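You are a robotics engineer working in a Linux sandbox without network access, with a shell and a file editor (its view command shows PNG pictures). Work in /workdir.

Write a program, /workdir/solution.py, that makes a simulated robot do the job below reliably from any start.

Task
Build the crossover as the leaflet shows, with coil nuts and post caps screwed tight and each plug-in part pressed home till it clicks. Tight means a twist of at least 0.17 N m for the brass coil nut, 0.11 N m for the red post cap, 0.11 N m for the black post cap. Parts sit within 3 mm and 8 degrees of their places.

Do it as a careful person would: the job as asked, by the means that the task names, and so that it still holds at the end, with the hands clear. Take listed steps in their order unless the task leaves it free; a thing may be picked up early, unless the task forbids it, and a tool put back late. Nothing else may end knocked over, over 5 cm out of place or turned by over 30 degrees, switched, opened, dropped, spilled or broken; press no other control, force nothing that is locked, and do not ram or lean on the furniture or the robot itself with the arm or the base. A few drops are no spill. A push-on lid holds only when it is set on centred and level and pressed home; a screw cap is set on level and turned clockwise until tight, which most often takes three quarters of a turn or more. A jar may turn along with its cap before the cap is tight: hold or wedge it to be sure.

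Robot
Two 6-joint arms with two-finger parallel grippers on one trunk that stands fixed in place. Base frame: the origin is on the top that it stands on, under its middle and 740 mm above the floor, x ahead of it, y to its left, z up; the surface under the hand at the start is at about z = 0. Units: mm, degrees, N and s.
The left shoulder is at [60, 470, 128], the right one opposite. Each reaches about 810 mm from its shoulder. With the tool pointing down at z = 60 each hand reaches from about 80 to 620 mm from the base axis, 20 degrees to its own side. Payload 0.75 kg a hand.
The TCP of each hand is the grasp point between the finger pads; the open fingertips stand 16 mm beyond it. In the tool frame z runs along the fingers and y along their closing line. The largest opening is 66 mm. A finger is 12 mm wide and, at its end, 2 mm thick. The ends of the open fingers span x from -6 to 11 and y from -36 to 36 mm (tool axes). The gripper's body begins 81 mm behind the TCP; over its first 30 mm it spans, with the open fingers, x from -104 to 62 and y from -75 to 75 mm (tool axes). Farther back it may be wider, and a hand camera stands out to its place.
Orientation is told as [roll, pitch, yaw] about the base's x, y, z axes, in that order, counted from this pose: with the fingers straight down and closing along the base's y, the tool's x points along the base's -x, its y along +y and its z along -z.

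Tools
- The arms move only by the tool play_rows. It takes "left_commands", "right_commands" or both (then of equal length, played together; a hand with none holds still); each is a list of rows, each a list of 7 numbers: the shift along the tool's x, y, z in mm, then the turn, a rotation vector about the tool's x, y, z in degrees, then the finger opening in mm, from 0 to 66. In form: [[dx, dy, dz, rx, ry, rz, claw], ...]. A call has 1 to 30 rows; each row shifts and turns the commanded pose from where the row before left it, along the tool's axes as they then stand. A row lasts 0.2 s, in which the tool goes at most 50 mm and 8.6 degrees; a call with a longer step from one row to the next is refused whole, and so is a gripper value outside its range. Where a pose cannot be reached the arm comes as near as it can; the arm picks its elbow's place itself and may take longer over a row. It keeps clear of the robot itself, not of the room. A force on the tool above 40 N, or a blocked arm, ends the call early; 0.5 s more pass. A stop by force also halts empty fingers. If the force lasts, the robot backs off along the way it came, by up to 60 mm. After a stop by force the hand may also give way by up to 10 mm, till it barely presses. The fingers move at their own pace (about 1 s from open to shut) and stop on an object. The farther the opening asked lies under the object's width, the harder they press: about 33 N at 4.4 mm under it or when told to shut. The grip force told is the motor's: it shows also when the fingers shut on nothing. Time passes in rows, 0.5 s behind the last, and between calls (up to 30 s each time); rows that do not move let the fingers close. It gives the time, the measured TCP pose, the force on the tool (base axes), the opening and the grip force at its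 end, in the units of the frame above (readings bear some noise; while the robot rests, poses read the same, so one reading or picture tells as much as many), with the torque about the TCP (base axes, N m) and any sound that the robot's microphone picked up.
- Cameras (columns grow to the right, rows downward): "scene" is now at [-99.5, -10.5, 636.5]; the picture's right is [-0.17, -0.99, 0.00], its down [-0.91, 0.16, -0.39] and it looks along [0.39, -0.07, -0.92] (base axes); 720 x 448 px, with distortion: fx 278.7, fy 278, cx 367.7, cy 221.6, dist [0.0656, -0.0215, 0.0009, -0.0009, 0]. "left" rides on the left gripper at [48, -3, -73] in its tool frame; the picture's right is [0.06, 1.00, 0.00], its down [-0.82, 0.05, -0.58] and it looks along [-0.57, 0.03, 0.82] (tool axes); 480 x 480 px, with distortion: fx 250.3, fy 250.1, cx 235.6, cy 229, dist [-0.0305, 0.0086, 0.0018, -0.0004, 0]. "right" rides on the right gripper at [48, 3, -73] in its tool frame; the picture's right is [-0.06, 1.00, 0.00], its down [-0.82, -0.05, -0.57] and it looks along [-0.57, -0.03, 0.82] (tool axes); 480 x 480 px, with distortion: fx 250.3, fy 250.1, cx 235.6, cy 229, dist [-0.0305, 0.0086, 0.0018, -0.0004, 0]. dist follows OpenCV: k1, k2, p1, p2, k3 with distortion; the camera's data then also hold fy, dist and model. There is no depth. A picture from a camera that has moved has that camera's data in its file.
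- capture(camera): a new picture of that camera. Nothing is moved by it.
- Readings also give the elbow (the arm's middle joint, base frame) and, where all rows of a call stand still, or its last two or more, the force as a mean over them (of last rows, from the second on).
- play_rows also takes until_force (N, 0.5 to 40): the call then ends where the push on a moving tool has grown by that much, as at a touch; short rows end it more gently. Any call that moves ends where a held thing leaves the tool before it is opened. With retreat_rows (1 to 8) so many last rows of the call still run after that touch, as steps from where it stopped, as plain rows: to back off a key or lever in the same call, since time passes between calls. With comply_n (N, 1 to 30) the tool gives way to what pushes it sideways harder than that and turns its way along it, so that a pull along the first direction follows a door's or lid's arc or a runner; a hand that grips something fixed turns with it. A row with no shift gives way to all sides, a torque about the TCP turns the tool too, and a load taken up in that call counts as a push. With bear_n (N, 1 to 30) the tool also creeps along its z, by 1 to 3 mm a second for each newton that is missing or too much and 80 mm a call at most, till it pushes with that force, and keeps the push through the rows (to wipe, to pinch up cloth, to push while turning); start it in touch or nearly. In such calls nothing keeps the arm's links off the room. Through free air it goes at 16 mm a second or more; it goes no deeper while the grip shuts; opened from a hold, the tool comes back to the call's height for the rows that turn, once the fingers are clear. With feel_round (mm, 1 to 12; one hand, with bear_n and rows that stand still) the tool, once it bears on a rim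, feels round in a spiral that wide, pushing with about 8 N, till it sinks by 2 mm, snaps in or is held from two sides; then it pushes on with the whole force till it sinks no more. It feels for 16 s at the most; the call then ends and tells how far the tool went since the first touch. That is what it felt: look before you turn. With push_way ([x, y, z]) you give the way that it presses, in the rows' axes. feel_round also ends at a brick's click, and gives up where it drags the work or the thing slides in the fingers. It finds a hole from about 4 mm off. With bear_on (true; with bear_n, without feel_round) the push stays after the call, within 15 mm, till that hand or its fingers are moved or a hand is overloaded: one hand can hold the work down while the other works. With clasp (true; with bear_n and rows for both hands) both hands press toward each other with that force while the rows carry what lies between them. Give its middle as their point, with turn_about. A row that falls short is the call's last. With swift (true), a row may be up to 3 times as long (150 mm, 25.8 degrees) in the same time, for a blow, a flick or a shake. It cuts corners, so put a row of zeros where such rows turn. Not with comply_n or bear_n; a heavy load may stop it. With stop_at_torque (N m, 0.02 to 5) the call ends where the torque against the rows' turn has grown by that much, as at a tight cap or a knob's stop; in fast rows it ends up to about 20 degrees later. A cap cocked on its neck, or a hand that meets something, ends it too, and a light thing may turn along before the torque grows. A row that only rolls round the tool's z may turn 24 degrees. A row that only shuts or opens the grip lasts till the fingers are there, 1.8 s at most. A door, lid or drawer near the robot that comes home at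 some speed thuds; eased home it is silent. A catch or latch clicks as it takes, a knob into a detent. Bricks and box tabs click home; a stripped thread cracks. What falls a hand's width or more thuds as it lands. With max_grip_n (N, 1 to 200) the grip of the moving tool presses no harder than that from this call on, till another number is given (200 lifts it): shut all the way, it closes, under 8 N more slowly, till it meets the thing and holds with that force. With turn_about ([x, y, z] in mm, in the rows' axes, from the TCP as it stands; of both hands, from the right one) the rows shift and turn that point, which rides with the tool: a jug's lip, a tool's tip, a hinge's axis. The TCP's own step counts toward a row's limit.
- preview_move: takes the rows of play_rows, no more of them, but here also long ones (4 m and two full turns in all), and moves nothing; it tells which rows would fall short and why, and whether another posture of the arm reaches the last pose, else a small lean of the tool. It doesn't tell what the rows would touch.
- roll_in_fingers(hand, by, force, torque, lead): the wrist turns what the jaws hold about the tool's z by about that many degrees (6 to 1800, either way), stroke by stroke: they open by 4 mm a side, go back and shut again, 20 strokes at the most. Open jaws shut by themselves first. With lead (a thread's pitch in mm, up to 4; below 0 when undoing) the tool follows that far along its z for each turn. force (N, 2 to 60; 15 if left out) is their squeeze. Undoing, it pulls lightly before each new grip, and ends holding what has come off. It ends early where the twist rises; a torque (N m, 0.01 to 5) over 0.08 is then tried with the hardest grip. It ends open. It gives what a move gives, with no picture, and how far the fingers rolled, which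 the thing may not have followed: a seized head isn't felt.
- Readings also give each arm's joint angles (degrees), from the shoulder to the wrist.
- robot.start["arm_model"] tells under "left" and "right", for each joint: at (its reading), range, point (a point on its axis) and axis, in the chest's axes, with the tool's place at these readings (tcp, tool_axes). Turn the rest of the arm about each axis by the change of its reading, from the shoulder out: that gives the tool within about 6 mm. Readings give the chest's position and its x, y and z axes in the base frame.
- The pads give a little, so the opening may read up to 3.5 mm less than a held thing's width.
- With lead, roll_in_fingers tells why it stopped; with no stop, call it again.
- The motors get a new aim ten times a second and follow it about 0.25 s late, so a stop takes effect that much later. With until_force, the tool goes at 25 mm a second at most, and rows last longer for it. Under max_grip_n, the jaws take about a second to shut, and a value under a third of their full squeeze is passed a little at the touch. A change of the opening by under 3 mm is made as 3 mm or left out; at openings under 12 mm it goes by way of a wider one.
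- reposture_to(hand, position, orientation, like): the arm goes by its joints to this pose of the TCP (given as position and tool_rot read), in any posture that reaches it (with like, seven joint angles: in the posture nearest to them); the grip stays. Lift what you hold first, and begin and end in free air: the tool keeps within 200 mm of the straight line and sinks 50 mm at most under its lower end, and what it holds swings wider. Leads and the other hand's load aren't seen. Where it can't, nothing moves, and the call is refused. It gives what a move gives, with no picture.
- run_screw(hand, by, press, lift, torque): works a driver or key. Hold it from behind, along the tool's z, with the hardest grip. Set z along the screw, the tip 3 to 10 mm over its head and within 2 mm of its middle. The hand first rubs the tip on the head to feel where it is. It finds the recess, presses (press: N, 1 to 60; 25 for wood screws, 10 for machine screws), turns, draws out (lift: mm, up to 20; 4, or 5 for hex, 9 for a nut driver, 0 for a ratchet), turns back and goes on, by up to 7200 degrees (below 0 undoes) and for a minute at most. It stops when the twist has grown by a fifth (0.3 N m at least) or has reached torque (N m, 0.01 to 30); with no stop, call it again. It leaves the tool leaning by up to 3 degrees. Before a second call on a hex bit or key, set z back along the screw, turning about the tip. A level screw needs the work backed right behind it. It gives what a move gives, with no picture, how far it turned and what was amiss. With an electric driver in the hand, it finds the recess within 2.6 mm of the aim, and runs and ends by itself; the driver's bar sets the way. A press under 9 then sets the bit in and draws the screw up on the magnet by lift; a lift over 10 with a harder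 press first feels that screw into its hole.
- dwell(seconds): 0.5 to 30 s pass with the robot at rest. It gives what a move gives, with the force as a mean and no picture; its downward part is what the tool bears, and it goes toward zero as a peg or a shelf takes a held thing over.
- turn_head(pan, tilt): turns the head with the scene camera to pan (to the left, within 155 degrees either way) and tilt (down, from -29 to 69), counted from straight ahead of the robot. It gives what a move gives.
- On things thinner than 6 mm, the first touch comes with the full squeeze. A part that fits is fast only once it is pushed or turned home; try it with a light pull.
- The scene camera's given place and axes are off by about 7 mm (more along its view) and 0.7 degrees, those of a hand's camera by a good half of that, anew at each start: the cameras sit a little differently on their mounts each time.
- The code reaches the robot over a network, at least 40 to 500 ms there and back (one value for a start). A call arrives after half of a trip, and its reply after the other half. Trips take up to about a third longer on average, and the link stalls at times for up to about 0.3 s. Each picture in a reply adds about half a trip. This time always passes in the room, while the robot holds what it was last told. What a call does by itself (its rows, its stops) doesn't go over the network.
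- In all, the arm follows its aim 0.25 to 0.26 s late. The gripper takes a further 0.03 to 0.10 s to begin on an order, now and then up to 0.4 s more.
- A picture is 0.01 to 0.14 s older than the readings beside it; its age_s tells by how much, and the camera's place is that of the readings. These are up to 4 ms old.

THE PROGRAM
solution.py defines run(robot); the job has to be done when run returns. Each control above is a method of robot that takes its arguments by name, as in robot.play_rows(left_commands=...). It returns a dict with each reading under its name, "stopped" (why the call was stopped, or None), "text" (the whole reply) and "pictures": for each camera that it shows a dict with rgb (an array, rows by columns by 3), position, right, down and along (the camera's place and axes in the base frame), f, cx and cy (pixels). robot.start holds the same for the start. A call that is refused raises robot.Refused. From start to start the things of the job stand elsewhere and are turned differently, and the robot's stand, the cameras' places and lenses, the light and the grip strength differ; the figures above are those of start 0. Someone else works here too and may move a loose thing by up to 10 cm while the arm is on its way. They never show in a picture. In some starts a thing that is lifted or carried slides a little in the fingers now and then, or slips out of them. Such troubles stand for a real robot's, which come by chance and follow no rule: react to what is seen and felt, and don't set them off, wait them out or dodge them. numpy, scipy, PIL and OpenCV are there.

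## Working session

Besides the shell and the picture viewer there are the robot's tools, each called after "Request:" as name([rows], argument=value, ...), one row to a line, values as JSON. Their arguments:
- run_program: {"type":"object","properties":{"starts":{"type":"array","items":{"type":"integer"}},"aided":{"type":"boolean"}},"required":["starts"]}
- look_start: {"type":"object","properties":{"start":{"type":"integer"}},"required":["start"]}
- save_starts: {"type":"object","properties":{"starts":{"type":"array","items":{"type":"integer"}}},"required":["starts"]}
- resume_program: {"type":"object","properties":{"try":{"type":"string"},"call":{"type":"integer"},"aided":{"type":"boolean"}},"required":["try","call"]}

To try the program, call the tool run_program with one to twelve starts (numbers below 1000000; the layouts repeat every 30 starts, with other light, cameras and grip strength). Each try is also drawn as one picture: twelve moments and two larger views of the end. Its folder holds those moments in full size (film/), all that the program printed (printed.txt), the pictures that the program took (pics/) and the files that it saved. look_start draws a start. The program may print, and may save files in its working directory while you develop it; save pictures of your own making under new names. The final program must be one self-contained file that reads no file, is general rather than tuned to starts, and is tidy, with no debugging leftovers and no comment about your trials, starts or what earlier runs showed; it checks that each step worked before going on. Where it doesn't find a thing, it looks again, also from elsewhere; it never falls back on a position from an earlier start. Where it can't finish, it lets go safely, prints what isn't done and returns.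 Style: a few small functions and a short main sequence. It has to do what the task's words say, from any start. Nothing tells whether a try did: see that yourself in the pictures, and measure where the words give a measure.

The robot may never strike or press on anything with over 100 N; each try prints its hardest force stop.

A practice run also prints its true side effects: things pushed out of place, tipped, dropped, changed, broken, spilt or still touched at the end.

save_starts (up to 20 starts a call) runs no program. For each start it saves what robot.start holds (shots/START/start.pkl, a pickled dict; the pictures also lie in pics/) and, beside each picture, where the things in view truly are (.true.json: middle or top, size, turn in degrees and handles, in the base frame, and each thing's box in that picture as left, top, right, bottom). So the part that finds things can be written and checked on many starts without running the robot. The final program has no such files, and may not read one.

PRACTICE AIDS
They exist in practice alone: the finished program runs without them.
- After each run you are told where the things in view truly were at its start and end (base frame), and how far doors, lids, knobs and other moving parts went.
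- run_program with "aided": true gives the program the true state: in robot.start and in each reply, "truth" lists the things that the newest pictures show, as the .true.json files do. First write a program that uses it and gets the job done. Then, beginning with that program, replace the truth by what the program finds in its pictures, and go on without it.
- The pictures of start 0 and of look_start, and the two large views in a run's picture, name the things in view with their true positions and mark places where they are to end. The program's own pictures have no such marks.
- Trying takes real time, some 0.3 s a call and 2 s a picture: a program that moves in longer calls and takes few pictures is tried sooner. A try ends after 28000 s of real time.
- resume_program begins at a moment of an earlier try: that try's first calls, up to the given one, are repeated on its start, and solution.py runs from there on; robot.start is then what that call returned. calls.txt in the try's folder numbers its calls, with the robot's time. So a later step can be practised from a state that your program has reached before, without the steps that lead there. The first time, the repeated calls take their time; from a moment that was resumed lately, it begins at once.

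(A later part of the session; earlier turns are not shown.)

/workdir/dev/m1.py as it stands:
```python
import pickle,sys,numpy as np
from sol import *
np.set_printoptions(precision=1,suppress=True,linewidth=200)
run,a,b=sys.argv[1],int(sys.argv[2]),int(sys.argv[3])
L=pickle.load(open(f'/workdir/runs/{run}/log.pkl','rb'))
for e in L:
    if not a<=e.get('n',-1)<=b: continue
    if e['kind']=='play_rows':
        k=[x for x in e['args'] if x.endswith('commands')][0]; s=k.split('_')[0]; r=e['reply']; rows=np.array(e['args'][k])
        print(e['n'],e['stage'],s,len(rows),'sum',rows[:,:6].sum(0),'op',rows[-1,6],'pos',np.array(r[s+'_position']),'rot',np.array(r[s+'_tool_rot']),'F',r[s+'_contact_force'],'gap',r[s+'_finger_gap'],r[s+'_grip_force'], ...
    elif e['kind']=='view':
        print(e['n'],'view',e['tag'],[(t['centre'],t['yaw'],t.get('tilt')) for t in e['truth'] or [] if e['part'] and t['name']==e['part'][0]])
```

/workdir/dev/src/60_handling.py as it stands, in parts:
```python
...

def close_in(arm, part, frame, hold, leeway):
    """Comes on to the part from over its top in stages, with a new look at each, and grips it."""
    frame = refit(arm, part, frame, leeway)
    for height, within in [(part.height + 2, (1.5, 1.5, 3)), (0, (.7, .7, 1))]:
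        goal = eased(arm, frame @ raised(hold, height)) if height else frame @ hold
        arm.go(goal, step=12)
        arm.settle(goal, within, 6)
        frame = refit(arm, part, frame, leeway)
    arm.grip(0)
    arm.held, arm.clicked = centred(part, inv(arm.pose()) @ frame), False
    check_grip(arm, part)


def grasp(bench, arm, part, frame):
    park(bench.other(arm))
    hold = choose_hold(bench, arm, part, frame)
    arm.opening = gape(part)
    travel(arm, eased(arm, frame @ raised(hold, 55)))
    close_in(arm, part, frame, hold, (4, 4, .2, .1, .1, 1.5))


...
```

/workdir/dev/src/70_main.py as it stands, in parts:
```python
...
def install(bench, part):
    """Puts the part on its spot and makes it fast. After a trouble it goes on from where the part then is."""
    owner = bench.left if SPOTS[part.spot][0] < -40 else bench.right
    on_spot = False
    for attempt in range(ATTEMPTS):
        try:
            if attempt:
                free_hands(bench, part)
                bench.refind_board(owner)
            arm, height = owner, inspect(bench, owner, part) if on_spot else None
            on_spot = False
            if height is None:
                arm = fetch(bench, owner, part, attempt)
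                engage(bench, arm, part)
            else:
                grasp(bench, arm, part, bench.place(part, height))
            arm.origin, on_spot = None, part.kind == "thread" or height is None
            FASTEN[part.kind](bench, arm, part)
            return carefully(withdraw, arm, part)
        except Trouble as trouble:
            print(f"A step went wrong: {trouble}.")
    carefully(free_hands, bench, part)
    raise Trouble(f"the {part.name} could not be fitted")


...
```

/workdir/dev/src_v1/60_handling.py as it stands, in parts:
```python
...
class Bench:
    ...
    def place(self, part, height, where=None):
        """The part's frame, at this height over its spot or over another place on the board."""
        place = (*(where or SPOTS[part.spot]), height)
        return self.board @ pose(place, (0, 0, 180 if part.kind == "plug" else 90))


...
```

```bash
cd /workdir/dev; awk -F'[][]' '$2>=556 && $2<=592 || /board/ && p; {p=($2>=556 && $2<=592)}' ../runs/037_start150/printed.txt | cut -c1-150; python3 m1.py 037_start150 568 592 | cut -c1-185
```

```text
[558]    install white resistor/R1 -> None
[560]          search whole 0.85 err [-0.5 -0.3  0.6] yaw -0 tilt 0
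[560]     search green resistor/R2 -> r [ 205.1 -222.1   19.     0.     0.    93.6]
[562]          refit whole 0.81 err [-0.1 -0.9  0.1] yaw -0 tilt 0
[564]          refit whole 0.82 err [-0.1 -0.6 -0.1] yaw -0 tilt 0
[566]          refit whole 0.80 err [-0.1 -0.4 -0.3] yaw -0 tilt 0
[567]      grasp r green resistor/R2 -> None [ -0.3   0.   20.5   0.  179.9   0. ]
[570]          sight whole 0.67 slide [-0.3  0.  -4.5  0.   2.9  0. ] held err [-0.7  0.5  4.9] yaw -0 tilt 7 gap 14.8
          board 0.54 0.32 moved [-0.07  0.32 -0.08 -0.04] vs truth [-0.07  0.04]
[572]          sight whole 0.55 slide [-1.7  0.  -2.1  0.   7.3  0. ] held err [0.  1.  0.3] yaw -0 tilt 4 gap 14.8
          board 0.52 0.23 moved [ 0.17 -0.29 -0.    0.03] vs truth [-0.36 -0.12]
[575]        press 3 off [0.18 0.89 0.73] F [1.7, 3.5, 8.0]
[575]      slip_in r -> True
[575]     engage r green resistor/R2 -> None
[580]          refit whole 0.65 err [-0.4 -0.7 -0.1] yaw 1 tilt 3
[582]          refit whole 0.60 err [-0.2 -9.8 -0.2] yaw 1 tilt 3
[585]          refit whole 0.55 err [ -1.1 -12.8   0.1] yaw -1 tilt 3
[586]      grasp r green resistor/R2 -> None [  3.1   0.   19.2   0.  180.    0. ]
[587]        press 6 off [  0.64 -10.95   4.  ] F [-8.0, -24.4, 22.0]
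[588]      ** click_home ['heard: snap']
[588]        press 10 off [  0.46 -10.84  -1.45] F [-6.2, -22.3, 19.7]
[591]    install green resistor/R2 -> None
568 pick right 8 sum [ -1.4   1.4 -18.3  -0.3  -0.1  -0.7] op 0.0 pos [ 205.  -217.9   57.8] rot [ 4.1 -2.7 90.8] F [0.5, 1.5, -0.9] gap 14.8 32.6 t 1002.0 
569 engage/carry/travel right 16 sum [-212.5  -27.3  -49.2   -1.1    0.4    2. ] op 0.0 pos [234.8  -8.4 110.1] rot [ 5.3 -1.4 88.5] F [-1.5, -2.5, -1.1] gap 14.8 32.6 t 1005.9 
570 view engage/carry/sight [([238.0, -5.0, 89.0], -90.0, 7)]
571 engage right 8 sum [ 3.3 -4.1 42.6  0.4 -3.3  0.8] op 0.0 pos [234.7  -8.   66.3] rot [ 5.1 -4.7 87.5] F [0.0, 0.3, -0.2] gap 14.8 33.3 t 1008.4 
572 view engage/sight [([236.0, -4.0, 45.0], -90.0, 4)]
573 engage/slip_in right 4 sum [ 1.1 -0.6  3.9 -0.1 -0.1  0.1] op 0.0 pos [234.9  -8.7  62.7] rot [ 5.  -4.8 87.3] F [0.5, -0.6, 1.1] gap 14.8 32.8 t 1010.2 
574 engage/slip_in right 4 sum [ 0.1 -0.1 -1.1 -0.1  0.  -0. ] op 0.0 pos [235.3  -8.8  63. ] rot [ 5.1 -4.8 87.3] F [0.0, 1.4, 0.5] gap 14.8 32.9 t 1011.7 
575 engage/slip_in right 16 sum [ 6.7 -0.8 25.2 -0.7  1.9  0.4] op 0.0 pos [235.7  -8.1  55.1] rot [ 4.9 -5.3 87.2] F [1.7, 3.5, 8.0] gap 14.8 33.3 t 1015.5 
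576 click_home/withdraw/let_go right 3 sum [ -6.8  -0.5 -16.    0.8  -2.5  -0.3] op 0.0 pos [235.7  -8.1  55.2] rot [ 5.  -5.3 87.4] F [-1.2, -1.8, -0.7] gap 14.8 33.1 t 1016.7 
577 click_home/withdraw/let_go right 1 sum [0. 0. 0. 0. 0. 0.] op 35.0 pos [236.1  -7.1  54.9] rot [ 4.9 -5.6 87.3] F [1.5, 2.6, 0.0] gap 34.8 0.1 t 1017.9 
578 click_home/withdraw right 8 sum [ -6.1   4.1 -44.4  -0.3  -0.3  -0.8] op 35.0 pos [234.8  -8.3  94.9] rot [ 5.3 -5.3 87.8] F [-1.1, -1.3, -2.0] gap 34.8 0.0 t 1020.2 
579 click_home/grasp/travel right 8 sum [ 1.2  1.6 -4.8 -0.3  3.7 -0. ] op 35.0 pos [235.1  -9.  103.5] rot [ 5.4 -1.9 88.4] F [0.3, 0.0, -0.4] gap 34.8 0.1 t 1022.4 
580 view click_home/grasp/close_in/refit [([237.0, -3.0, 33.0], -90.0, 3)]
581 click_home/grasp/close_in right 7 sum [-0.9 -2.4 28.7  0.2 -0.1 -0.4] op 35.0 pos [234.7  -7.7  74.5] rot [ 5.4 -1.9 88.7] F [1.0, 0.1, 0.2] gap 34.8 0.0 t 1024.7 
582 view click_home/grasp/close_in/refit [([237.0, -3.0, 33.0], -90.0, 3)]
583 click_home/grasp/close_in right 7 sum [10.2 -2.8 24.6  0.1 -0.  -0.3] op 35.0 pos [234.2 -15.7  49. ] rot [ 5.2 -2.1 88.8] F [-1.8, -1.7, -1.2] gap 34.8 0.1 t 1027.0 
584 click_home/grasp/close_in right 4 sum [ 0.6 -0.5 -0.4  0.1  0.  -0.1] op 35.0 pos [234.7 -16.5  49. ] rot [ 5.  -2.  89.1] F [-0.2, 0.7, -0.4] gap 34.8 0.0 t 1028.5 
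585 view click_home/grasp/close_in/refit [([237.0, -3.0, 33.0], -90.0, 3)]
586 click_home/grasp/close_in right 1 sum [0. 0. 0. 0. 0. 0.] op 0.0 pos [234.6 -16.4  49.1] rot [ 5.  -2.  89.1] F [1.2, 0.8, 0.7] gap 14.8 32.9 t 1030.0 
587 click_home right 16 sum [-4.5  0.4 26.8 -1.   2.6  1.8] op 0.0 pos [235.3 -15.4  47.4] rot [ 5.6 -0.3 87.8] F [-8.0, -24.4, 22.0] gap 14.8 33.0 t 1033.8 
588 click_home right 6 sum [ 2.6  0.3  6.4 -0.3  0.8  0.1] op 0.0 pos [235.1 -15.3  41.9] rot [ 5.7  0.3 87.8] F [-6.2, -22.3, 19.7] gap 14.8 33.1 t 1035.6 snap
589 withdraw/let_go right 4 sum [  1.3  -1.2 -25.5   0.6  -1.2  -0.4] op 0.0 pos [235.  -15.3  42.1] rot [ 5.7  0.4 87.8] F [-0.9, -4.4, -0.1] gap 14.8 33.1 t 1037.0 
590 withdraw/let_go right 1 sum [0. 0. 0. 0. 0. 0.] op 35.0 pos [235.  -15.2  42.2] rot [ 5.7  0.3 87.8] F [0.1, -0.7, -0.1] gap 34.8 0.1 t 1038.2 
591 withdraw right 8 sum [ -0.6   5.  -45.1  -0.2  -0.   -0.7] op 35.0 pos [234.3 -14.9  85.3] rot [ 6.   0.4 88.5] F [0.4, -1.5, -0.3] gap 34.8 0.0 t 1040.5 
592 search/travel right 19 sum [ 133.7 -151.5  -67.    -9.2    2.4   89.7] op 66.0 pos [ 269.7 -239.9  143.6] rot [ 5.2 13.7 -0.8] F [0.8, 1.2, -0.1] gap 65.7 0.0 t 1044.9 
```

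```bash
cd /workdir/dev; python3 - <<'EOF'
def sub(f,a,b):
    p='src/'+f; s=open(p).read(); assert s.count(a)==1,(f,a,s.count(a)); open(p,'w').write(s.replace(a,b))
sub('60_handling.py','def grasp(bench, arm, part, frame):','def grasp(bench, arm, part, frame, leeway=(4, 4, .2, .1, .1, 1.5)):')
sub('60_handling.py','close_in(arm, part, frame, hold, (4, 4, .2, .1, .1, 1.5))','close_in(arm, part, frame, hold, leeway)')
sub('70_main.py','grasp(bench, arm, part, bench.place(part, height))','grasp(bench, arm, part, bench.place(part, height), None)')
EOF
./build.sh xnone.py; python3 lint.py; cat xnone.py; cp -r src src_v7
```

```text
unused {'run'}
long [] 1314 lines
```

Request:
run_program(starts=[151,157,161,163,167,173,174,176,178,172,153,154], aided=true)

```text
start 151: the program ran to its end; ended at 1357 s after 651 calls; force stops 0; side effects: none; picture: runs/038_start151/film.png
truly, at the start (base frame, mm): large coil middle [364.0, 341.0, 18.0], turned -89.0 degrees; small coil middle [367.0, 253.0, 15.0], turned -89.0 degrees; brass coil nut middle [293.0, 337.0, 12.0], turned -89.0 degrees; brass coil nut middle [294.0, 257.0, 12.0], turned -89.0 degrees; blue plug-in capacitor middle [348.0, -268.0, 37.0], turned -79.0 degrees; red capacitor middle [226.0, -292.0, 32.0], turned -79.0 degrees; yellow capacitor middle [287.0, -280.0, 27.0], turned -79.0 degrees; white resistor middle [333.0, -190.0, 25.0], turned -79.0 degrees; green resistor middle [211.0, -214.0, 24.0], turned -79.0 degrees; orange fuse middle [272.0, -202.0, 27.0], turned -79.0 degrees; red post cap middle [234.0, 255.0, 15.0], turned -89.0 degrees; black post cap middle [233.0, 335.0, 15.0], turned -89.0 degrees; grey parts tray middle [280.0, -241.0, 10.0], turned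 -79.0 degrees; crossover board middle [290.0, 25.0, 29.0], turned -90.0 degrees; crossover leaflet middle [551.0, 27.0, 133.0], turned -90.0 degrees; blue parts tray middle [305.0, 297.0, 7.0], turned -89.0 degrees
truly, at the end (base frame, mm): large coil middle [324.0, 115.0, 35.0], turned -89.0 degrees; small coil middle [324.0, -65.0, 32.0], turned -88.0 degrees; brass coil nut middle [324.0, 114.0, 54.0], turned -106.0 degrees; brass coil nut middle [325.0, -64.0, 48.0], turned -111.0 degrees; blue plug-in capacitor middle [340.0, 48.0, 40.0], turned -90.0 degrees; red capacitor middle [340.0, -4.0, 35.0], turned -90.0 degrees; yellow capacitor middle [288.0, 48.0, 32.0], turned -90.0 degrees; white resistor middle [288.0, -4.0, 28.0], turned -90.0 degrees; green resistor middle [236.0, -4.0, 27.0], turned -90.0 degrees; orange fuse middle [237.0, -65.0, 30.0], turned -90.0 degrees; red post cap middle [236.0, 131.0, 40.0], turned -88.0 degrees; black post cap middle [236.0, 74.0, 40.0], turned -88.0 degrees; blue parts tray middle [306.0, 297.0, 7.0], turned -89.0 degrees; grey parts tray middle [280.0, -241.0, 10.0], turned -79.0 degrees; red grille cloth middle [386.0, 507.0, 21.0], its own corners [[403.0, 596.0, 1.0], [467.0, 499.0, 1.0], [287.0, 453.0, 1.0], [318.0, 501.0, 37.0]], 23% lying open; crossover board middle [288.0, 26.0, 29.0], turned -90.0 degrees

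start 157: the program ran to its end; ended at 1023 s after 595 calls; force stops 0; side effects: none; picture: runs/038_start157/film.png
truly, at the start (base frame, mm): large coil middle [355.0, 323.0, 18.0], turned -91.0 degrees; small coil middle [353.0, 235.0, 15.0], turned -91.0 degrees; brass coil nut middle [283.0, 323.0, 12.0], turned -91.0 degrees; brass coil nut middle [281.0, 243.0, 12.0], turned -91.0 degrees; blue plug-in capacitor middle [347.0, -279.0, 37.0], turned -88.0 degrees; red capacitor middle [223.0, -283.0, 32.0], turned -88.0 degrees; yellow capacitor middle [285.0, -281.0, 27.0], turned -88.0 degrees; white resistor middle [344.0, -199.0, 25.0], turned -88.0 degrees; green resistor middle [220.0, -203.0, 24.0], turned -88.0 degrees; orange fuse middle [282.0, -201.0, 27.0], turned -88.0 degrees; red post cap middle [221.0, 244.0, 15.0], turned -91.0 degrees; black post cap middle [223.0, 324.0, 15.0], turned -91.0 degrees; crossover board middle [290.0, 25.0, 29.0], turned -90.0 degrees; grey parts tray middle [284.0, -241.0, 10.0], turned -88.0 degrees; blue parts tray middle [294.0, 282.0, 7.0], turned -91.0 degrees; crossover leaflet middle [561.0, 50.0, 133.0], turned -89.0 degrees
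truly, at the end (base frame, mm): large coil middle [325.0, 113.0, 35.0], turned -92.0 degrees; small coil middle [324.0, -66.0, 32.0], turned -92.0 degrees; brass coil nut middle [325.0, 113.0, 54.0], turned -109.0 degrees; brass coil nut middle [324.0, -65.0, 48.0], turned -109.0 degrees; blue plug-in capacitor middle [341.0, 46.0, 40.0], turned -90.0 degrees; red capacitor middle [341.0, -5.0, 35.0], turned -90.0 degrees; yellow capacitor middle [289.0, 46.0, 30.0], turned -90.0 degrees; white resistor middle [289.0, -6.0, 28.0], turned -90.0 degrees; green resistor middle [237.0, -5.0, 27.0], turned -90.0 degrees; orange fuse middle [236.0, -65.0, 30.0], turned -90.0 degrees; red post cap middle [237.0, 130.0, 40.0], turned -93.0 degrees; black post cap middle [237.0, 73.0, 40.0], turned -92.0 degrees; blue parts tray middle [294.0, 282.0, 7.0], turned -91.0 degrees; grey parts tray middle [284.0, -241.0, 10.0], turned -88.0 degrees; red grille cloth middle [386.0, 507.0, 21.0], its own corners [[403.0, 596.0, 1.0], [467.0, 500.0, 1.0], [287.0, 453.0, 1.0], [317.0, 501.0, 37.0]], 23% lying open; crossover board middle [289.0, 25.0, 29.0], turned -90.0 degrees

start 161: the program ran to its end; ended at 1024 s after 564 calls; force stops 0; side effects: none; picture: runs/038_start161/film.png
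truly, at the start (base frame, mm): large coil middle [355.0, 312.0, 18.0], turned -95.0 degrees; small coil middle [347.0, 224.0, 15.0], turned -95.0 degrees; brass coil nut middle [283.0, 316.0, 12.0], turned -95.0 degrees; brass coil nut middle [276.0, 237.0, 12.0], turned -95.0 degrees; blue plug-in capacitor middle [356.0, -285.0, 37.0], turned -94.0 degrees; red capacitor middle [232.0, -276.0, 32.0], turned -94.0 degrees; yellow capacitor middle [294.0, -281.0, 27.0], turned -94.0 degrees; white resistor middle [362.0, -205.0, 25.0], turned -94.0 degrees; green resistor middle [238.0, -196.0, 24.0], turned -94.0 degrees; orange fuse middle [300.0, -201.0, 27.0], turned -94.0 degrees; red post cap middle [216.0, 242.0, 15.0], turned -95.0 degrees; black post cap middle [223.0, 322.0, 15.0], turned -95.0 degrees; crossover board middle [290.0, 25.0, 29.0], turned -90.0 degrees; grey parts tray middle [297.0, -241.0, 10.0], turned -94.0 degrees; crossover leaflet middle [556.0, 70.0, 133.0], turned -87.0 degrees; blue parts tray middle [291.0, 275.0, 7.0], turned -95.0 degrees
truly, at the end (base frame, mm): large coil middle [325.0, 114.0, 35.0], turned -96.0 degrees; small coil middle [325.0, -65.0, 32.0], turned -96.0 degrees; brass coil nut middle [326.0, 113.0, 54.0], turned -112.0 degrees; brass coil nut middle [325.0, -65.0, 48.0], turned -117.0 degrees; blue plug-in capacitor middle [342.0, 47.0, 40.0], turned -90.0 degrees; red capacitor middle [341.0, -5.0, 35.0], turned -90.0 degrees; yellow capacitor middle [290.0, 47.0, 30.0], turned -90.0 degrees; white resistor middle [289.0, -5.0, 28.0], turned -90.0 degrees; green resistor middle [237.0, -5.0, 27.0], turned -90.0 degrees; orange fuse middle [237.0, -65.0, 30.0], turned -90.0 degrees; red post cap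 middle [238.0, 131.0, 40.0], turned -95.0 degrees; black post cap middle [238.0, 74.0, 40.0], turned -97.0 degrees; blue parts tray middle [291.0, 275.0, 7.0], turned -95.0 degrees; grey parts tray middle [297.0, -241.0, 10.0], turned -94.0 degrees; red grille cloth middle [386.0, 507.0, 21.0], its own corners [[403.0, 596.0, 1.0], [467.0, 500.0, 1.0], [287.0, 453.0, 1.0], [317.0, 501.0, 37.0]], 23% lying open; crossover board middle [290.0, 25.0, 29.0], turned -90.0 degrees

start 163: the program ran to its end; ended at 1060 s after 616 calls; force stops 0; side effects: none; picture: runs/038_start163/film.png
truly, at the start (base frame, mm): large coil middle [348.0, 328.0, 18.0], turned -92.0 degrees; small coil middle [345.0, 240.0, 15.0], turned -92.0 degrees; brass coil nut middle [276.0, 328.0, 12.0], turned -92.0 degrees; brass coil nut middle [273.0, 248.0, 12.0], turned -92.0 degrees; blue plug-in capacitor middle [332.0, -306.0, 37.0], turned -96.0 degrees; red capacitor middle [209.0, -293.0, 32.0], turned -96.0 degrees; yellow capacitor middle [270.0, -300.0, 27.0], turned -96.0 degrees; white resistor middle [341.0, -227.0, 25.0], turned -96.0 degrees; green resistor middle [217.0, -213.0, 24.0], turned -96.0 degrees; orange fuse middle [279.0, -220.0, 27.0], turned -96.0 degrees; red post cap middle [213.0, 250.0, 15.0], turned -92.0 degrees; black post cap middle [216.0, 330.0, 15.0], turned -92.0 degrees; crossover board middle [290.0, 25.0, 29.0], turned -90.0 degrees; blue parts tray middle [286.0, 287.0, 7.0], turned -92.0 degrees; grey parts tray middle [275.0, -260.0, 10.0], turned -96.0 degrees; crossover leaflet middle [547.0, 55.0, 133.0], turned -92.0 degrees
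truly, at the end (base frame, mm): large coil middle [325.0, 114.0, 35.0], turned -92.0 degrees; small coil middle [325.0, -65.0, 32.0], turned -97.0 degrees; brass coil nut middle [325.0, 114.0, 54.0], turned -111.0 degrees; brass coil nut middle [325.0, -64.0, 48.0], turned -124.0 degrees; blue plug-in capacitor middle [341.0, 47.0, 40.0], turned -90.0 degrees; red capacitor middle [341.0, -5.0, 35.0], turned -90.0 degrees; yellow capacitor middle [289.0, 47.0, 30.0], turned -90.0 degrees; white resistor middle [289.0, -5.0, 28.0], turned -90.0 degrees; green resistor middle [237.0, -5.0, 27.0], turned -90.0 degrees; orange fuse middle [237.0, -65.0, 30.0], turned -90.0 degrees; red post cap middle [237.0, 131.0, 40.0], turned -91.0 degrees; black post cap middle [237.0, 74.0, 40.0], turned -92.0 degrees; grey parts tray middle [275.0, -259.0, 10.0], turned -96.0 degrees; blue parts tray middle [286.0, 287.0, 7.0], turned -92.0 degrees; red grille cloth middle [386.0, 507.0, 21.0], its own corners [[403.0, 596.0, 1.0], [467.0, 500.0, 1.0], [287.0, 453.0, 1.0], [317.0, 501.0, 37.0]], 23% lying open; crossover board middle [289.0, 26.0, 29.0], turned -90.0 degrees

start 167: the program ran to its end; ended at 1225 s after 675 calls; force stops 0; side effects: none; picture: runs/038_start167/film.png
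truly, at the start (base frame, mm): large coil middle [353.0, 328.0, 18.0], turned -91.0 degrees; small coil middle [351.0, 240.0, 15.0], turned -91.0 degrees; brass coil nut middle [281.0, 327.0, 12.0], turned -91.0 degrees; brass coil nut middle [279.0, 247.0, 12.0], turned -91.0 degrees; blue plug-in capacitor middle [333.0, -287.0, 37.0], turned -93.0 degrees; red capacitor middle [209.0, -281.0, 32.0], turned -93.0 degrees; yellow capacitor middle [271.0, -284.0, 27.0], turned -93.0 degrees; white resistor middle [337.0, -207.0, 25.0], turned -93.0 degrees; green resistor middle [213.0, -201.0, 24.0], turned -93.0 degrees; orange fuse middle [275.0, -204.0, 27.0], turned -93.0 degrees; red post cap middle [219.0, 248.0, 15.0], turned -91.0 degrees; black post cap middle [221.0, 328.0, 15.0], turned -91.0 degrees; grey parts tray middle [273.0, -244.0, 10.0], turned -93.0 degrees; crossover board middle [290.0, 25.0, 29.0], turned -90.0 degrees; blue parts tray middle [292.0, 287.0, 7.0], turned -91.0 degrees; crossover leaflet middle [558.0, -3.0, 133.0], turned -90.0 degrees
truly, at the end (base frame, mm): large coil middle [325.0, 114.0, 35.0], turned -92.0 degrees; small coil middle [322.0, -66.0, 32.0], turned -92.0 degrees; brass coil nut middle [326.0, 113.0, 54.0], turned -110.0 degrees; brass coil nut middle [323.0, -65.0, 48.0], turned -126.0 degrees; blue plug-in capacitor middle [340.0, 46.0, 40.0], turned -91.0 degrees; red capacitor middle [340.0, -6.0, 36.0], turned -91.0 degrees; yellow capacitor middle [288.0, 47.0, 30.0], turned -91.0 degrees; white resistor middle [288.0, -5.0, 28.0], turned -91.0 degrees; green resistor middle [236.0, -4.0, 27.0], turned -91.0 degrees; orange fuse middle [235.0, -64.0, 30.0], turned -91.0 degrees; red post cap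 middle [238.0, 131.0, 40.0], turned -89.0 degrees; black post cap middle [237.0, 74.0, 40.0], turned -92.0 degrees; grey parts tray middle [273.0, -244.0, 10.0], turned -92.0 degrees; blue parts tray middle [292.0, 287.0, 7.0], turned -91.0 degrees; red grille cloth middle [386.0, 507.0, 21.0], its own corners [[403.0, 596.0, 1.0], [467.0, 499.0, 1.0], [287.0, 453.0, 1.0], [318.0, 501.0, 37.0]], 23% lying open; crossover board middle [288.0, 25.0, 29.0], turned -91.0 degrees

start 173: the program ran to its end; ended at 1130 s after 660 calls; force stops 0; side effects: none; picture: runs/038_start173/film.png
truly, at the start (base frame, mm): large coil middle [367.0, 337.0, 18.0], turned -91.0 degrees; small coil middle [365.0, 249.0, 15.0], turned -91.0 degrees; brass coil nut middle [295.0, 336.0, 12.0], turned -91.0 degrees; brass coil nut middle [293.0, 257.0, 12.0], turned -91.0 degrees; blue plug-in capacitor middle [338.0, -318.0, 37.0], turned -104.0 degrees; red capacitor middle [217.0, -289.0, 32.0], turned -104.0 degrees; yellow capacitor middle [277.0, -304.0, 27.0], turned -104.0 degrees; white resistor middle [357.0, -241.0, 25.0], turned -104.0 degrees; green resistor middle [236.0, -211.0, 24.0], turned -104.0 degrees; orange fuse middle [296.0, -226.0, 27.0], turned -104.0 degrees; red post cap middle [233.0, 258.0, 15.0], turned -91.0 degrees; black post cap middle [235.0, 338.0, 15.0], turned -91.0 degrees; crossover board middle [290.0, 25.0, 29.0], turned -90.0 degrees; grey parts tray middle [287.0, -265.0, 10.0], turned -104.0 degrees; crossover leaflet middle [554.0, 144.0, 133.0], turned -88.0 degrees; blue parts tray middle [306.0, 296.0, 7.0], turned -91.0 degrees
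truly, at the end (base frame, mm): large coil middle [324.0, 114.0, 35.0], turned -92.0 degrees; small coil middle [324.0, -65.0, 32.0], turned -92.0 degrees; brass coil nut middle [325.0, 114.0, 54.0], turned -109.0 degrees; brass coil nut middle [325.0, -64.0, 48.0], turned -119.0 degrees; blue plug-in capacitor middle [341.0, 47.0, 41.0], turned -90.0 degrees; red capacitor middle [341.0, -5.0, 35.0], turned -90.0 degrees; yellow capacitor middle [289.0, 47.0, 30.0], turned -90.0 degrees; white resistor middle [289.0, -5.0, 28.0], turned -90.0 degrees; green resistor middle [237.0, -4.0, 27.0], turned -90.0 degrees; orange fuse middle [237.0, -65.0, 30.0], turned -90.0 degrees; red post cap middle [237.0, 131.0, 40.0], turned -91.0 degrees; black post cap middle [237.0, 74.0, 40.0], turned -91.0 degrees; grey parts tray middle [287.0, -265.0, 10.0], turned -104.0 degrees; blue parts tray middle [306.0, 296.0, 7.0], turned -91.0 degrees; red grille cloth middle [386.0, 507.0, 21.0], its own corners [[403.0, 596.0, 1.0], [467.0, 500.0, 1.0], [287.0, 453.0, 1.0], [317.0, 501.0, 37.0]], 23% lying open; crossover board middle [289.0, 26.0, 29.0], turned -90.0 degrees

start 174: the program ran to its end; ended at 1133 s after 643 calls; force stops 0; side effects: none; picture: runs/038_start174/film.png
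truly, at the start (base frame, mm): large coil middle [350.0, 327.0, 18.0], turned -90.0 degrees; small coil middle [350.0, 239.0, 15.0], turned -90.0 degrees; brass coil nut middle [278.0, 325.0, 12.0], turned -90.0 degrees; brass coil nut middle [278.0, 245.0, 12.0], turned -90.0 degrees; blue plug-in capacitor middle [336.0, -288.0, 37.0], turned -90.0 degrees; red capacitor middle [212.0, -288.0, 32.0], turned -90.0 degrees; yellow capacitor middle [274.0, -288.0, 27.0], turned -90.0 degrees; white resistor middle [336.0, -208.0, 25.0], turned -90.0 degrees; green resistor middle [212.0, -208.0, 24.0], turned -90.0 degrees; orange fuse middle [274.0, -208.0, 27.0], turned -90.0 degrees; red post cap middle [218.0, 245.0, 15.0], turned -90.0 degrees; black post cap middle [218.0, 325.0, 15.0], turned -90.0 degrees; grey parts tray middle [274.0, -248.0, 10.0], turned -90.0 degrees; blue parts tray middle [290.0, 285.0, 7.0], turned -90.0 degrees; crossover board middle [290.0, 25.0, 29.0], turned -90.0 degrees; crossover leaflet middle [555.0, 33.0, 133.0], turned -90.0 degrees
truly, at the end (base frame, mm): large coil middle [325.0, 114.0, 35.0], turned -91.0 degrees; small coil middle [324.0, -65.0, 32.0], turned -91.0 degrees; brass coil nut middle [325.0, 113.0, 54.0], turned -110.0 degrees; brass coil nut middle [324.0, -65.0, 48.0], turned -109.0 degrees; blue plug-in capacitor middle [341.0, 47.0, 40.0], turned -90.0 degrees; red capacitor middle [341.0, -5.0, 35.0], turned -90.0 degrees; yellow capacitor middle [289.0, 47.0, 31.0], turned -90.0 degrees; white resistor middle [289.0, -5.0, 28.0], turned -90.0 degrees; green resistor middle [237.0, -5.0, 27.0], turned -90.0 degrees; orange fuse middle [236.0, -65.0, 30.0], turned -90.0 degrees; red post cap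 middle [237.0, 131.0, 40.0], turned -91.0 degrees; black post cap middle [237.0, 74.0, 40.0], turned -90.0 degrees; blue parts tray middle [290.0, 285.0, 7.0], turned -90.0 degrees; grey parts tray middle [274.0, -248.0, 10.0], turned -90.0 degrees; red grille cloth middle [386.0, 507.0, 21.0], its own corners [[403.0, 596.0, 1.0], [467.0, 500.0, 1.0], [287.0, 453.0, 1.0], [317.0, 501.0, 37.0]], 23% lying open; crossover board middle [289.0, 26.0, 29.0], turned -90.0 degrees

start 176: the program ran to its end; ended at 1299 s after 664 calls; force stops 0; side effects: none; picture: runs/038_start176/film.png
truly, at the start (base frame, mm): large coil middle [359.0, 331.0, 18.0], turned -88.0 degrees; small coil middle [363.0, 243.0, 15.0], turned -88.0 degrees; brass coil nut middle [287.0, 326.0, 12.0], turned -88.0 degrees; brass coil nut middle [290.0, 246.0, 12.0], turned -88.0 degrees; blue plug-in capacitor middle [349.0, -284.0, 37.0], turned -88.0 degrees; red capacitor middle [225.0, -289.0, 32.0], turned -88.0 degrees; yellow capacitor middle [287.0, -287.0, 27.0], turned -88.0 degrees; white resistor middle [346.0, -204.0, 25.0], turned -88.0 degrees; green resistor middle [222.0, -209.0, 24.0], turned -88.0 degrees; orange fuse middle [284.0, -207.0, 27.0], turned -88.0 degrees; red post cap middle [231.0, 244.0, 15.0], turned -88.0 degrees; black post cap middle [227.0, 324.0, 15.0], turned -88.0 degrees; blue parts tray middle [301.0, 287.0, 7.0], turned -88.0 degrees; grey parts tray middle [286.0, -247.0, 10.0], turned -88.0 degrees; crossover board middle [290.0, 25.0, 29.0], turned -90.0 degrees; crossover leaflet middle [549.0, 35.0, 133.0], turned -89.0 degrees
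truly, at the end (base frame, mm): large coil middle [323.0, 114.0, 35.0], turned -85.0 degrees; small coil middle [324.0, -64.0, 32.0], turned -83.0 degrees; brass coil nut middle [323.0, 115.0, 54.0], turned -93.0 degrees; brass coil nut middle [324.0, -63.0, 48.0], turned -97.0 degrees; blue plug-in capacitor middle [340.0, 49.0, 40.0], turned -90.0 degrees; red capacitor middle [340.0, -3.0, 35.0], turned -90.0 degrees; yellow capacitor middle [288.0, 49.0, 30.0], turned -90.0 degrees; white resistor middle [288.0, -4.0, 28.0], turned -90.0 degrees; green resistor middle [236.0, -4.0, 27.0], turned -90.0 degrees; orange fuse middle [236.0, -64.0, 30.0], turned -90.0 degrees; red post cap middle [235.0, 131.0, 40.0], turned -87.0 degrees; black post cap middle [236.0, 74.0, 40.0], turned -72.0 degrees; blue parts tray middle [301.0, 287.0, 7.0], turned -88.0 degrees; grey parts tray middle [287.0, -246.0, 10.0], turned -88.0 degrees; red grille cloth middle [386.0, 507.0, 21.0], its own corners [[403.0, 596.0, 1.0], [467.0, 500.0, 1.0], [287.0, 453.0, 1.0], [317.0, 501.0, 37.0]], 23% lying open; crossover board middle [288.0, 27.0, 29.0], turned -90.0 degrees

start 178: the program ran to its end; ended at 1243 s after 543 calls; force stops 0; side effects: none; picture: runs/038_start178/film.png
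truly, at the start (base frame, mm): large coil middle [350.0, 327.0, 18.0], turned -90.0 degrees; small coil middle [350.0, 239.0, 15.0], turned -90.0 degrees; brass coil nut middle [278.0, 325.0, 12.0], turned -90.0 degrees; brass coil nut middle [278.0, 245.0, 12.0], turned -90.0 degrees; blue plug-in capacitor middle [350.0, -302.0, 37.0], turned -93.0 degrees; red capacitor middle [226.0, -296.0, 32.0], turned -93.0 degrees; yellow capacitor middle [288.0, -299.0, 27.0], turned -93.0 degrees; white resistor middle [354.0, -222.0, 25.0], turned -93.0 degrees; green resistor middle [231.0, -216.0, 24.0], turned -93.0 degrees; orange fuse middle [293.0, -219.0, 27.0], turned -93.0 degrees; red post cap middle [218.0, 245.0, 15.0], turned -90.0 degrees; black post cap middle [218.0, 325.0, 15.0], turned -90.0 degrees; grey parts tray middle [290.0, -259.0, 10.0], turned -93.0 degrees; crossover board middle [290.0, 25.0, 29.0], turned -90.0 degrees; crossover leaflet middle [548.0, 0.0, 133.0], turned -94.0 degrees; blue parts tray middle [290.0, 285.0, 7.0], turned -90.0 degrees
truly, at the end (base frame, mm): large coil middle [325.0, 114.0, 35.0], turned -91.0 degrees; small coil middle [324.0, -64.0, 32.0], turned -96.0 degrees; brass coil nut middle [325.0, 114.0, 54.0], turned -104.0 degrees; brass coil nut middle [325.0, -64.0, 48.0], turned -113.0 degrees; blue plug-in capacitor middle [341.0, 48.0, 40.0], turned -90.0 degrees; red capacitor middle [341.0, -4.0, 35.0], turned -90.0 degrees; yellow capacitor middle [289.0, 48.0, 30.0], turned -90.0 degrees; white resistor middle [289.0, -4.0, 28.0], turned -90.0 degrees; green resistor middle [237.0, -4.0, 27.0], turned -90.0 degrees; orange fuse middle [237.0, -64.0, 30.0], turned -90.0 degrees; red post cap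 middle [238.0, 131.0, 40.0], turned -90.0 degrees; black post cap middle [237.0, 74.0, 40.0], turned -75.0 degrees; grey parts tray middle [290.0, -259.0, 10.0], turned -93.0 degrees; blue parts tray middle [290.0, 285.0, 7.0], turned -90.0 degrees; red grille cloth middle [386.0, 507.0, 21.0], its own corners [[403.0, 596.0, 1.0], [467.0, 499.0, 1.0], [287.0, 453.0, 1.0], [318.0, 501.0, 37.0]], 23% lying open; crossover board middle [289.0, 26.0, 29.0], turned -90.0 degrees

start 172: the program ran to its end; ended at 1070 s after 590 calls; force stops 0; side effects: none; picture: runs/038_start172/film.png
truly, at the start (base frame, mm): large coil middle [350.0, 227.0, 18.0], turned -90.0 degrees; small coil middle [350.0, 139.0, 15.0], turned -90.0 degrees; brass coil nut middle [278.0, 225.0, 12.0], turned -90.0 degrees; brass coil nut middle [278.0, 145.0, 12.0], turned -90.0 degrees; blue plug-in capacitor middle [345.0, -388.0, 37.0], turned -92.0 degrees; red capacitor middle [221.0, -384.0, 32.0], turned -92.0 degrees; yellow capacitor middle [283.0, -386.0, 27.0], turned -92.0 degrees; white resistor middle [347.0, -308.0, 25.0], turned -92.0 degrees; green resistor middle [224.0, -304.0, 24.0], turned -92.0 degrees; orange fuse middle [285.0, -306.0, 27.0], turned -92.0 degrees; red post cap middle [218.0, 145.0, 15.0], turned -90.0 degrees; black post cap middle [218.0, 225.0, 15.0], turned -90.0 degrees; blue parts tray middle [290.0, 185.0, 7.0], turned -90.0 degrees; crossover board middle [290.0, -75.0, 29.0], turned -90.0 degrees; grey parts tray middle [284.0, -346.0, 10.0], turned -92.0 degrees; crossover leaflet middle [548.0, -161.0, 133.0], turned -90.0 degrees
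truly, at the end (base frame, mm): large coil middle [325.0, 14.0, 35.0], turned -91.0 degrees; small coil middle [324.0, -165.0, 32.0], turned -90.0 degrees; brass coil nut middle [325.0, 13.0, 54.0], turned -109.0 degrees; brass coil nut middle [324.0, -165.0, 48.0], turned -106.0 degrees; blue plug-in capacitor middle [341.0, -53.0, 40.0], turned -90.0 degrees; red capacitor middle [341.0, -105.0, 35.0], turned -90.0 degrees; yellow capacitor middle [289.0, -52.0, 30.0], turned -90.0 degrees; white resistor middle [289.0, -105.0, 28.0], turned -90.0 degrees; green resistor middle [237.0, -105.0, 27.0], turned -90.0 degrees; orange fuse middle [236.0, -165.0, 30.0], turned -90.0 degrees; red post cap middle [237.0, 31.0, 40.0], turned -74.0 degrees; black post cap middle [237.0, -26.0, 40.0], turned -94.0 degrees; grey parts tray middle [285.0, -346.0, 10.0], turned -92.0 degrees; blue parts tray middle [290.0, 185.0, 7.0], turned -90.0 degrees; red grille cloth middle [386.0, 407.0, 21.0], its own corners [[403.0, 496.0, 1.0], [467.0, 399.0, 1.0], [287.0, 353.0, 1.0], [318.0, 401.0, 37.0]], 23% lying open; crossover board middle [289.0, -74.0, 29.0], turned -90.0 degrees

start 153: the program ran to its end; ended at 1038 s after 532 calls; force stops 0; side effects: none; picture: runs/038_start153/film.png
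truly, at the start (base frame, mm): large coil middle [324.0, 270.0, 18.0], turned -96.0 degrees; small coil middle [316.0, 183.0, 15.0], turned -96.0 degrees; brass coil nut middle [253.0, 275.0, 12.0], turned -96.0 degrees; brass coil nut middle [245.0, 196.0, 12.0], turned -96.0 degrees; blue plug-in capacitor middle [302.0, -316.0, 37.0], turned -87.0 degrees; red capacitor middle [178.0, -322.0, 32.0], turned -87.0 degrees; yellow capacitor middle [240.0, -319.0, 27.0], turned -87.0 degrees; white resistor middle [298.0, -236.0, 25.0], turned -87.0 degrees; green resistor middle [174.0, -242.0, 24.0], turned -87.0 degrees; orange fuse middle [236.0, -239.0, 27.0], turned -87.0 degrees; red post cap middle [185.0, 202.0, 15.0], turned -96.0 degrees; black post cap middle [193.0, 281.0, 15.0], turned -96.0 degrees; crossover leaflet middle [509.0, -77.0, 133.0], turned -91.0 degrees; crossover board middle [240.0, -25.0, 29.0], turned -90.0 degrees; blue parts tray middle [261.0, 234.0, 7.0], turned -96.0 degrees; grey parts tray middle [238.0, -279.0, 10.0], turned -87.0 degrees
truly, at the end (base frame, mm): large coil middle [275.0, 63.0, 35.0], turned -97.0 degrees; small coil middle [274.0, -115.0, 32.0], turned -97.0 degrees; brass coil nut middle [276.0, 63.0, 54.0], turned -115.0 degrees; brass coil nut middle [274.0, -115.0, 48.0], turned -111.0 degrees; blue plug-in capacitor middle [291.0, -4.0, 40.0], turned -90.0 degrees; red capacitor middle [291.0, -55.0, 35.0], turned -90.0 degrees; yellow capacitor middle [239.0, -3.0, 30.0], turned -90.0 degrees; white resistor middle [239.0, -55.0, 28.0], turned -90.0 degrees; green resistor middle [187.0, -55.0, 27.0], turned -90.0 degrees; orange fuse middle [186.0, -115.0, 30.0], turned -90.0 degrees; red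 post cap middle [188.0, 81.0, 40.0], turned -97.0 degrees; black post cap middle [187.0, 24.0, 40.0], turned -96.0 degrees; grey parts tray middle [238.0, -278.0, 10.0], turned -87.0 degrees; blue parts tray middle [261.0, 234.0, 7.0], turned -96.0 degrees; red grille cloth middle [336.0, 457.0, 21.0], its own corners [[353.0, 546.0, 1.0], [417.0, 449.0, 1.0], [237.0, 403.0, 1.0], [268.0, 451.0, 37.0]], 23% lying open; crossover board middle [239.0, -25.0, 29.0], turned -90.0 degrees

start 154: the program ran to its end; ended at 1030 s after 550 calls; force stops 0; side effects: none; picture: runs/038_start154/film.png
truly, at the start (base frame, mm): large coil middle [300.0, 327.0, 18.0], turned -90.0 degrees; small coil middle [300.0, 239.0, 15.0], turned -90.0 degrees; brass coil nut middle [228.0, 325.0, 12.0], turned -90.0 degrees; brass coil nut middle [228.0, 245.0, 12.0], turned -90.0 degrees; blue plug-in capacitor middle [299.0, -284.0, 37.0], turned -83.0 degrees; red capacitor middle [176.0, -300.0, 32.0], turned -83.0 degrees; yellow capacitor middle [237.0, -292.0, 27.0], turned -83.0 degrees; white resistor middle [289.0, -205.0, 25.0], turned -83.0 degrees; green resistor middle [166.0, -220.0, 24.0], turned -83.0 degrees; orange fuse middle [227.0, -213.0, 27.0], turned -83.0 degrees; red post cap middle [168.0, 245.0, 15.0], turned -90.0 degrees; black post cap middle [168.0, 325.0, 15.0], turned -90.0 degrees; crossover leaflet middle [501.0, 2.0, 133.0], turned -91.0 degrees; blue parts tray middle [240.0, 285.0, 7.0], turned -90.0 degrees; crossover board middle [240.0, 25.0, 29.0], turned -90.0 degrees; grey parts tray middle [232.0, -252.0, 10.0], turned -83.0 degrees
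truly, at the end (base frame, mm): large coil middle [274.0, 115.0, 35.0], turned -91.0 degrees; small coil middle [274.0, -64.0, 32.0], turned -95.0 degrees; brass coil nut middle [275.0, 114.0, 54.0], turned -105.0 degrees; brass coil nut middle [274.0, -64.0, 48.0], turned -107.0 degrees; blue plug-in capacitor middle [291.0, 48.0, 40.0], turned -90.0 degrees; red capacitor middle [290.0, -4.0, 35.0], turned -90.0 degrees; yellow capacitor middle [239.0, 48.0, 31.0], turned -90.0 degrees; white resistor middle [238.0, -4.0, 28.0], turned -90.0 degrees; green resistor middle [186.0, -3.0, 27.0], turned -90.0 degrees; orange fuse middle [186.0, -64.0, 30.0], turned -90.0 degrees; red post cap middle [187.0, 132.0, 40.0], turned -129.0 degrees; black post cap middle [187.0, 75.0, 40.0], turned -90.0 degrees; grey parts tray middle [233.0, -252.0, 10.0], turned -83.0 degrees; blue parts tray middle [240.0, 285.0, 7.0], turned -90.0 degrees; red grille cloth middle [336.0, 507.0, 21.0], its own corners [[353.0, 596.0, 1.0], [417.0, 500.0, 1.0], [237.0, 453.0, 1.0], [267.0, 501.0, 37.0]], 23% lying open; crossover board middle [239.0, 27.0, 29.0], turned -90.0 degrees
```

```bash
cd /workdir; ls runs | tail -20
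```

```text
037_start151
037_start152
037_start156
037_start157
037_start159
037_start168
037_start170
037_start171
038_start151
038_start153
038_start154
038_start157
038_start161
038_start163
038_start167
038_start172
038_start173
038_start174
038_start176
038_start178
```

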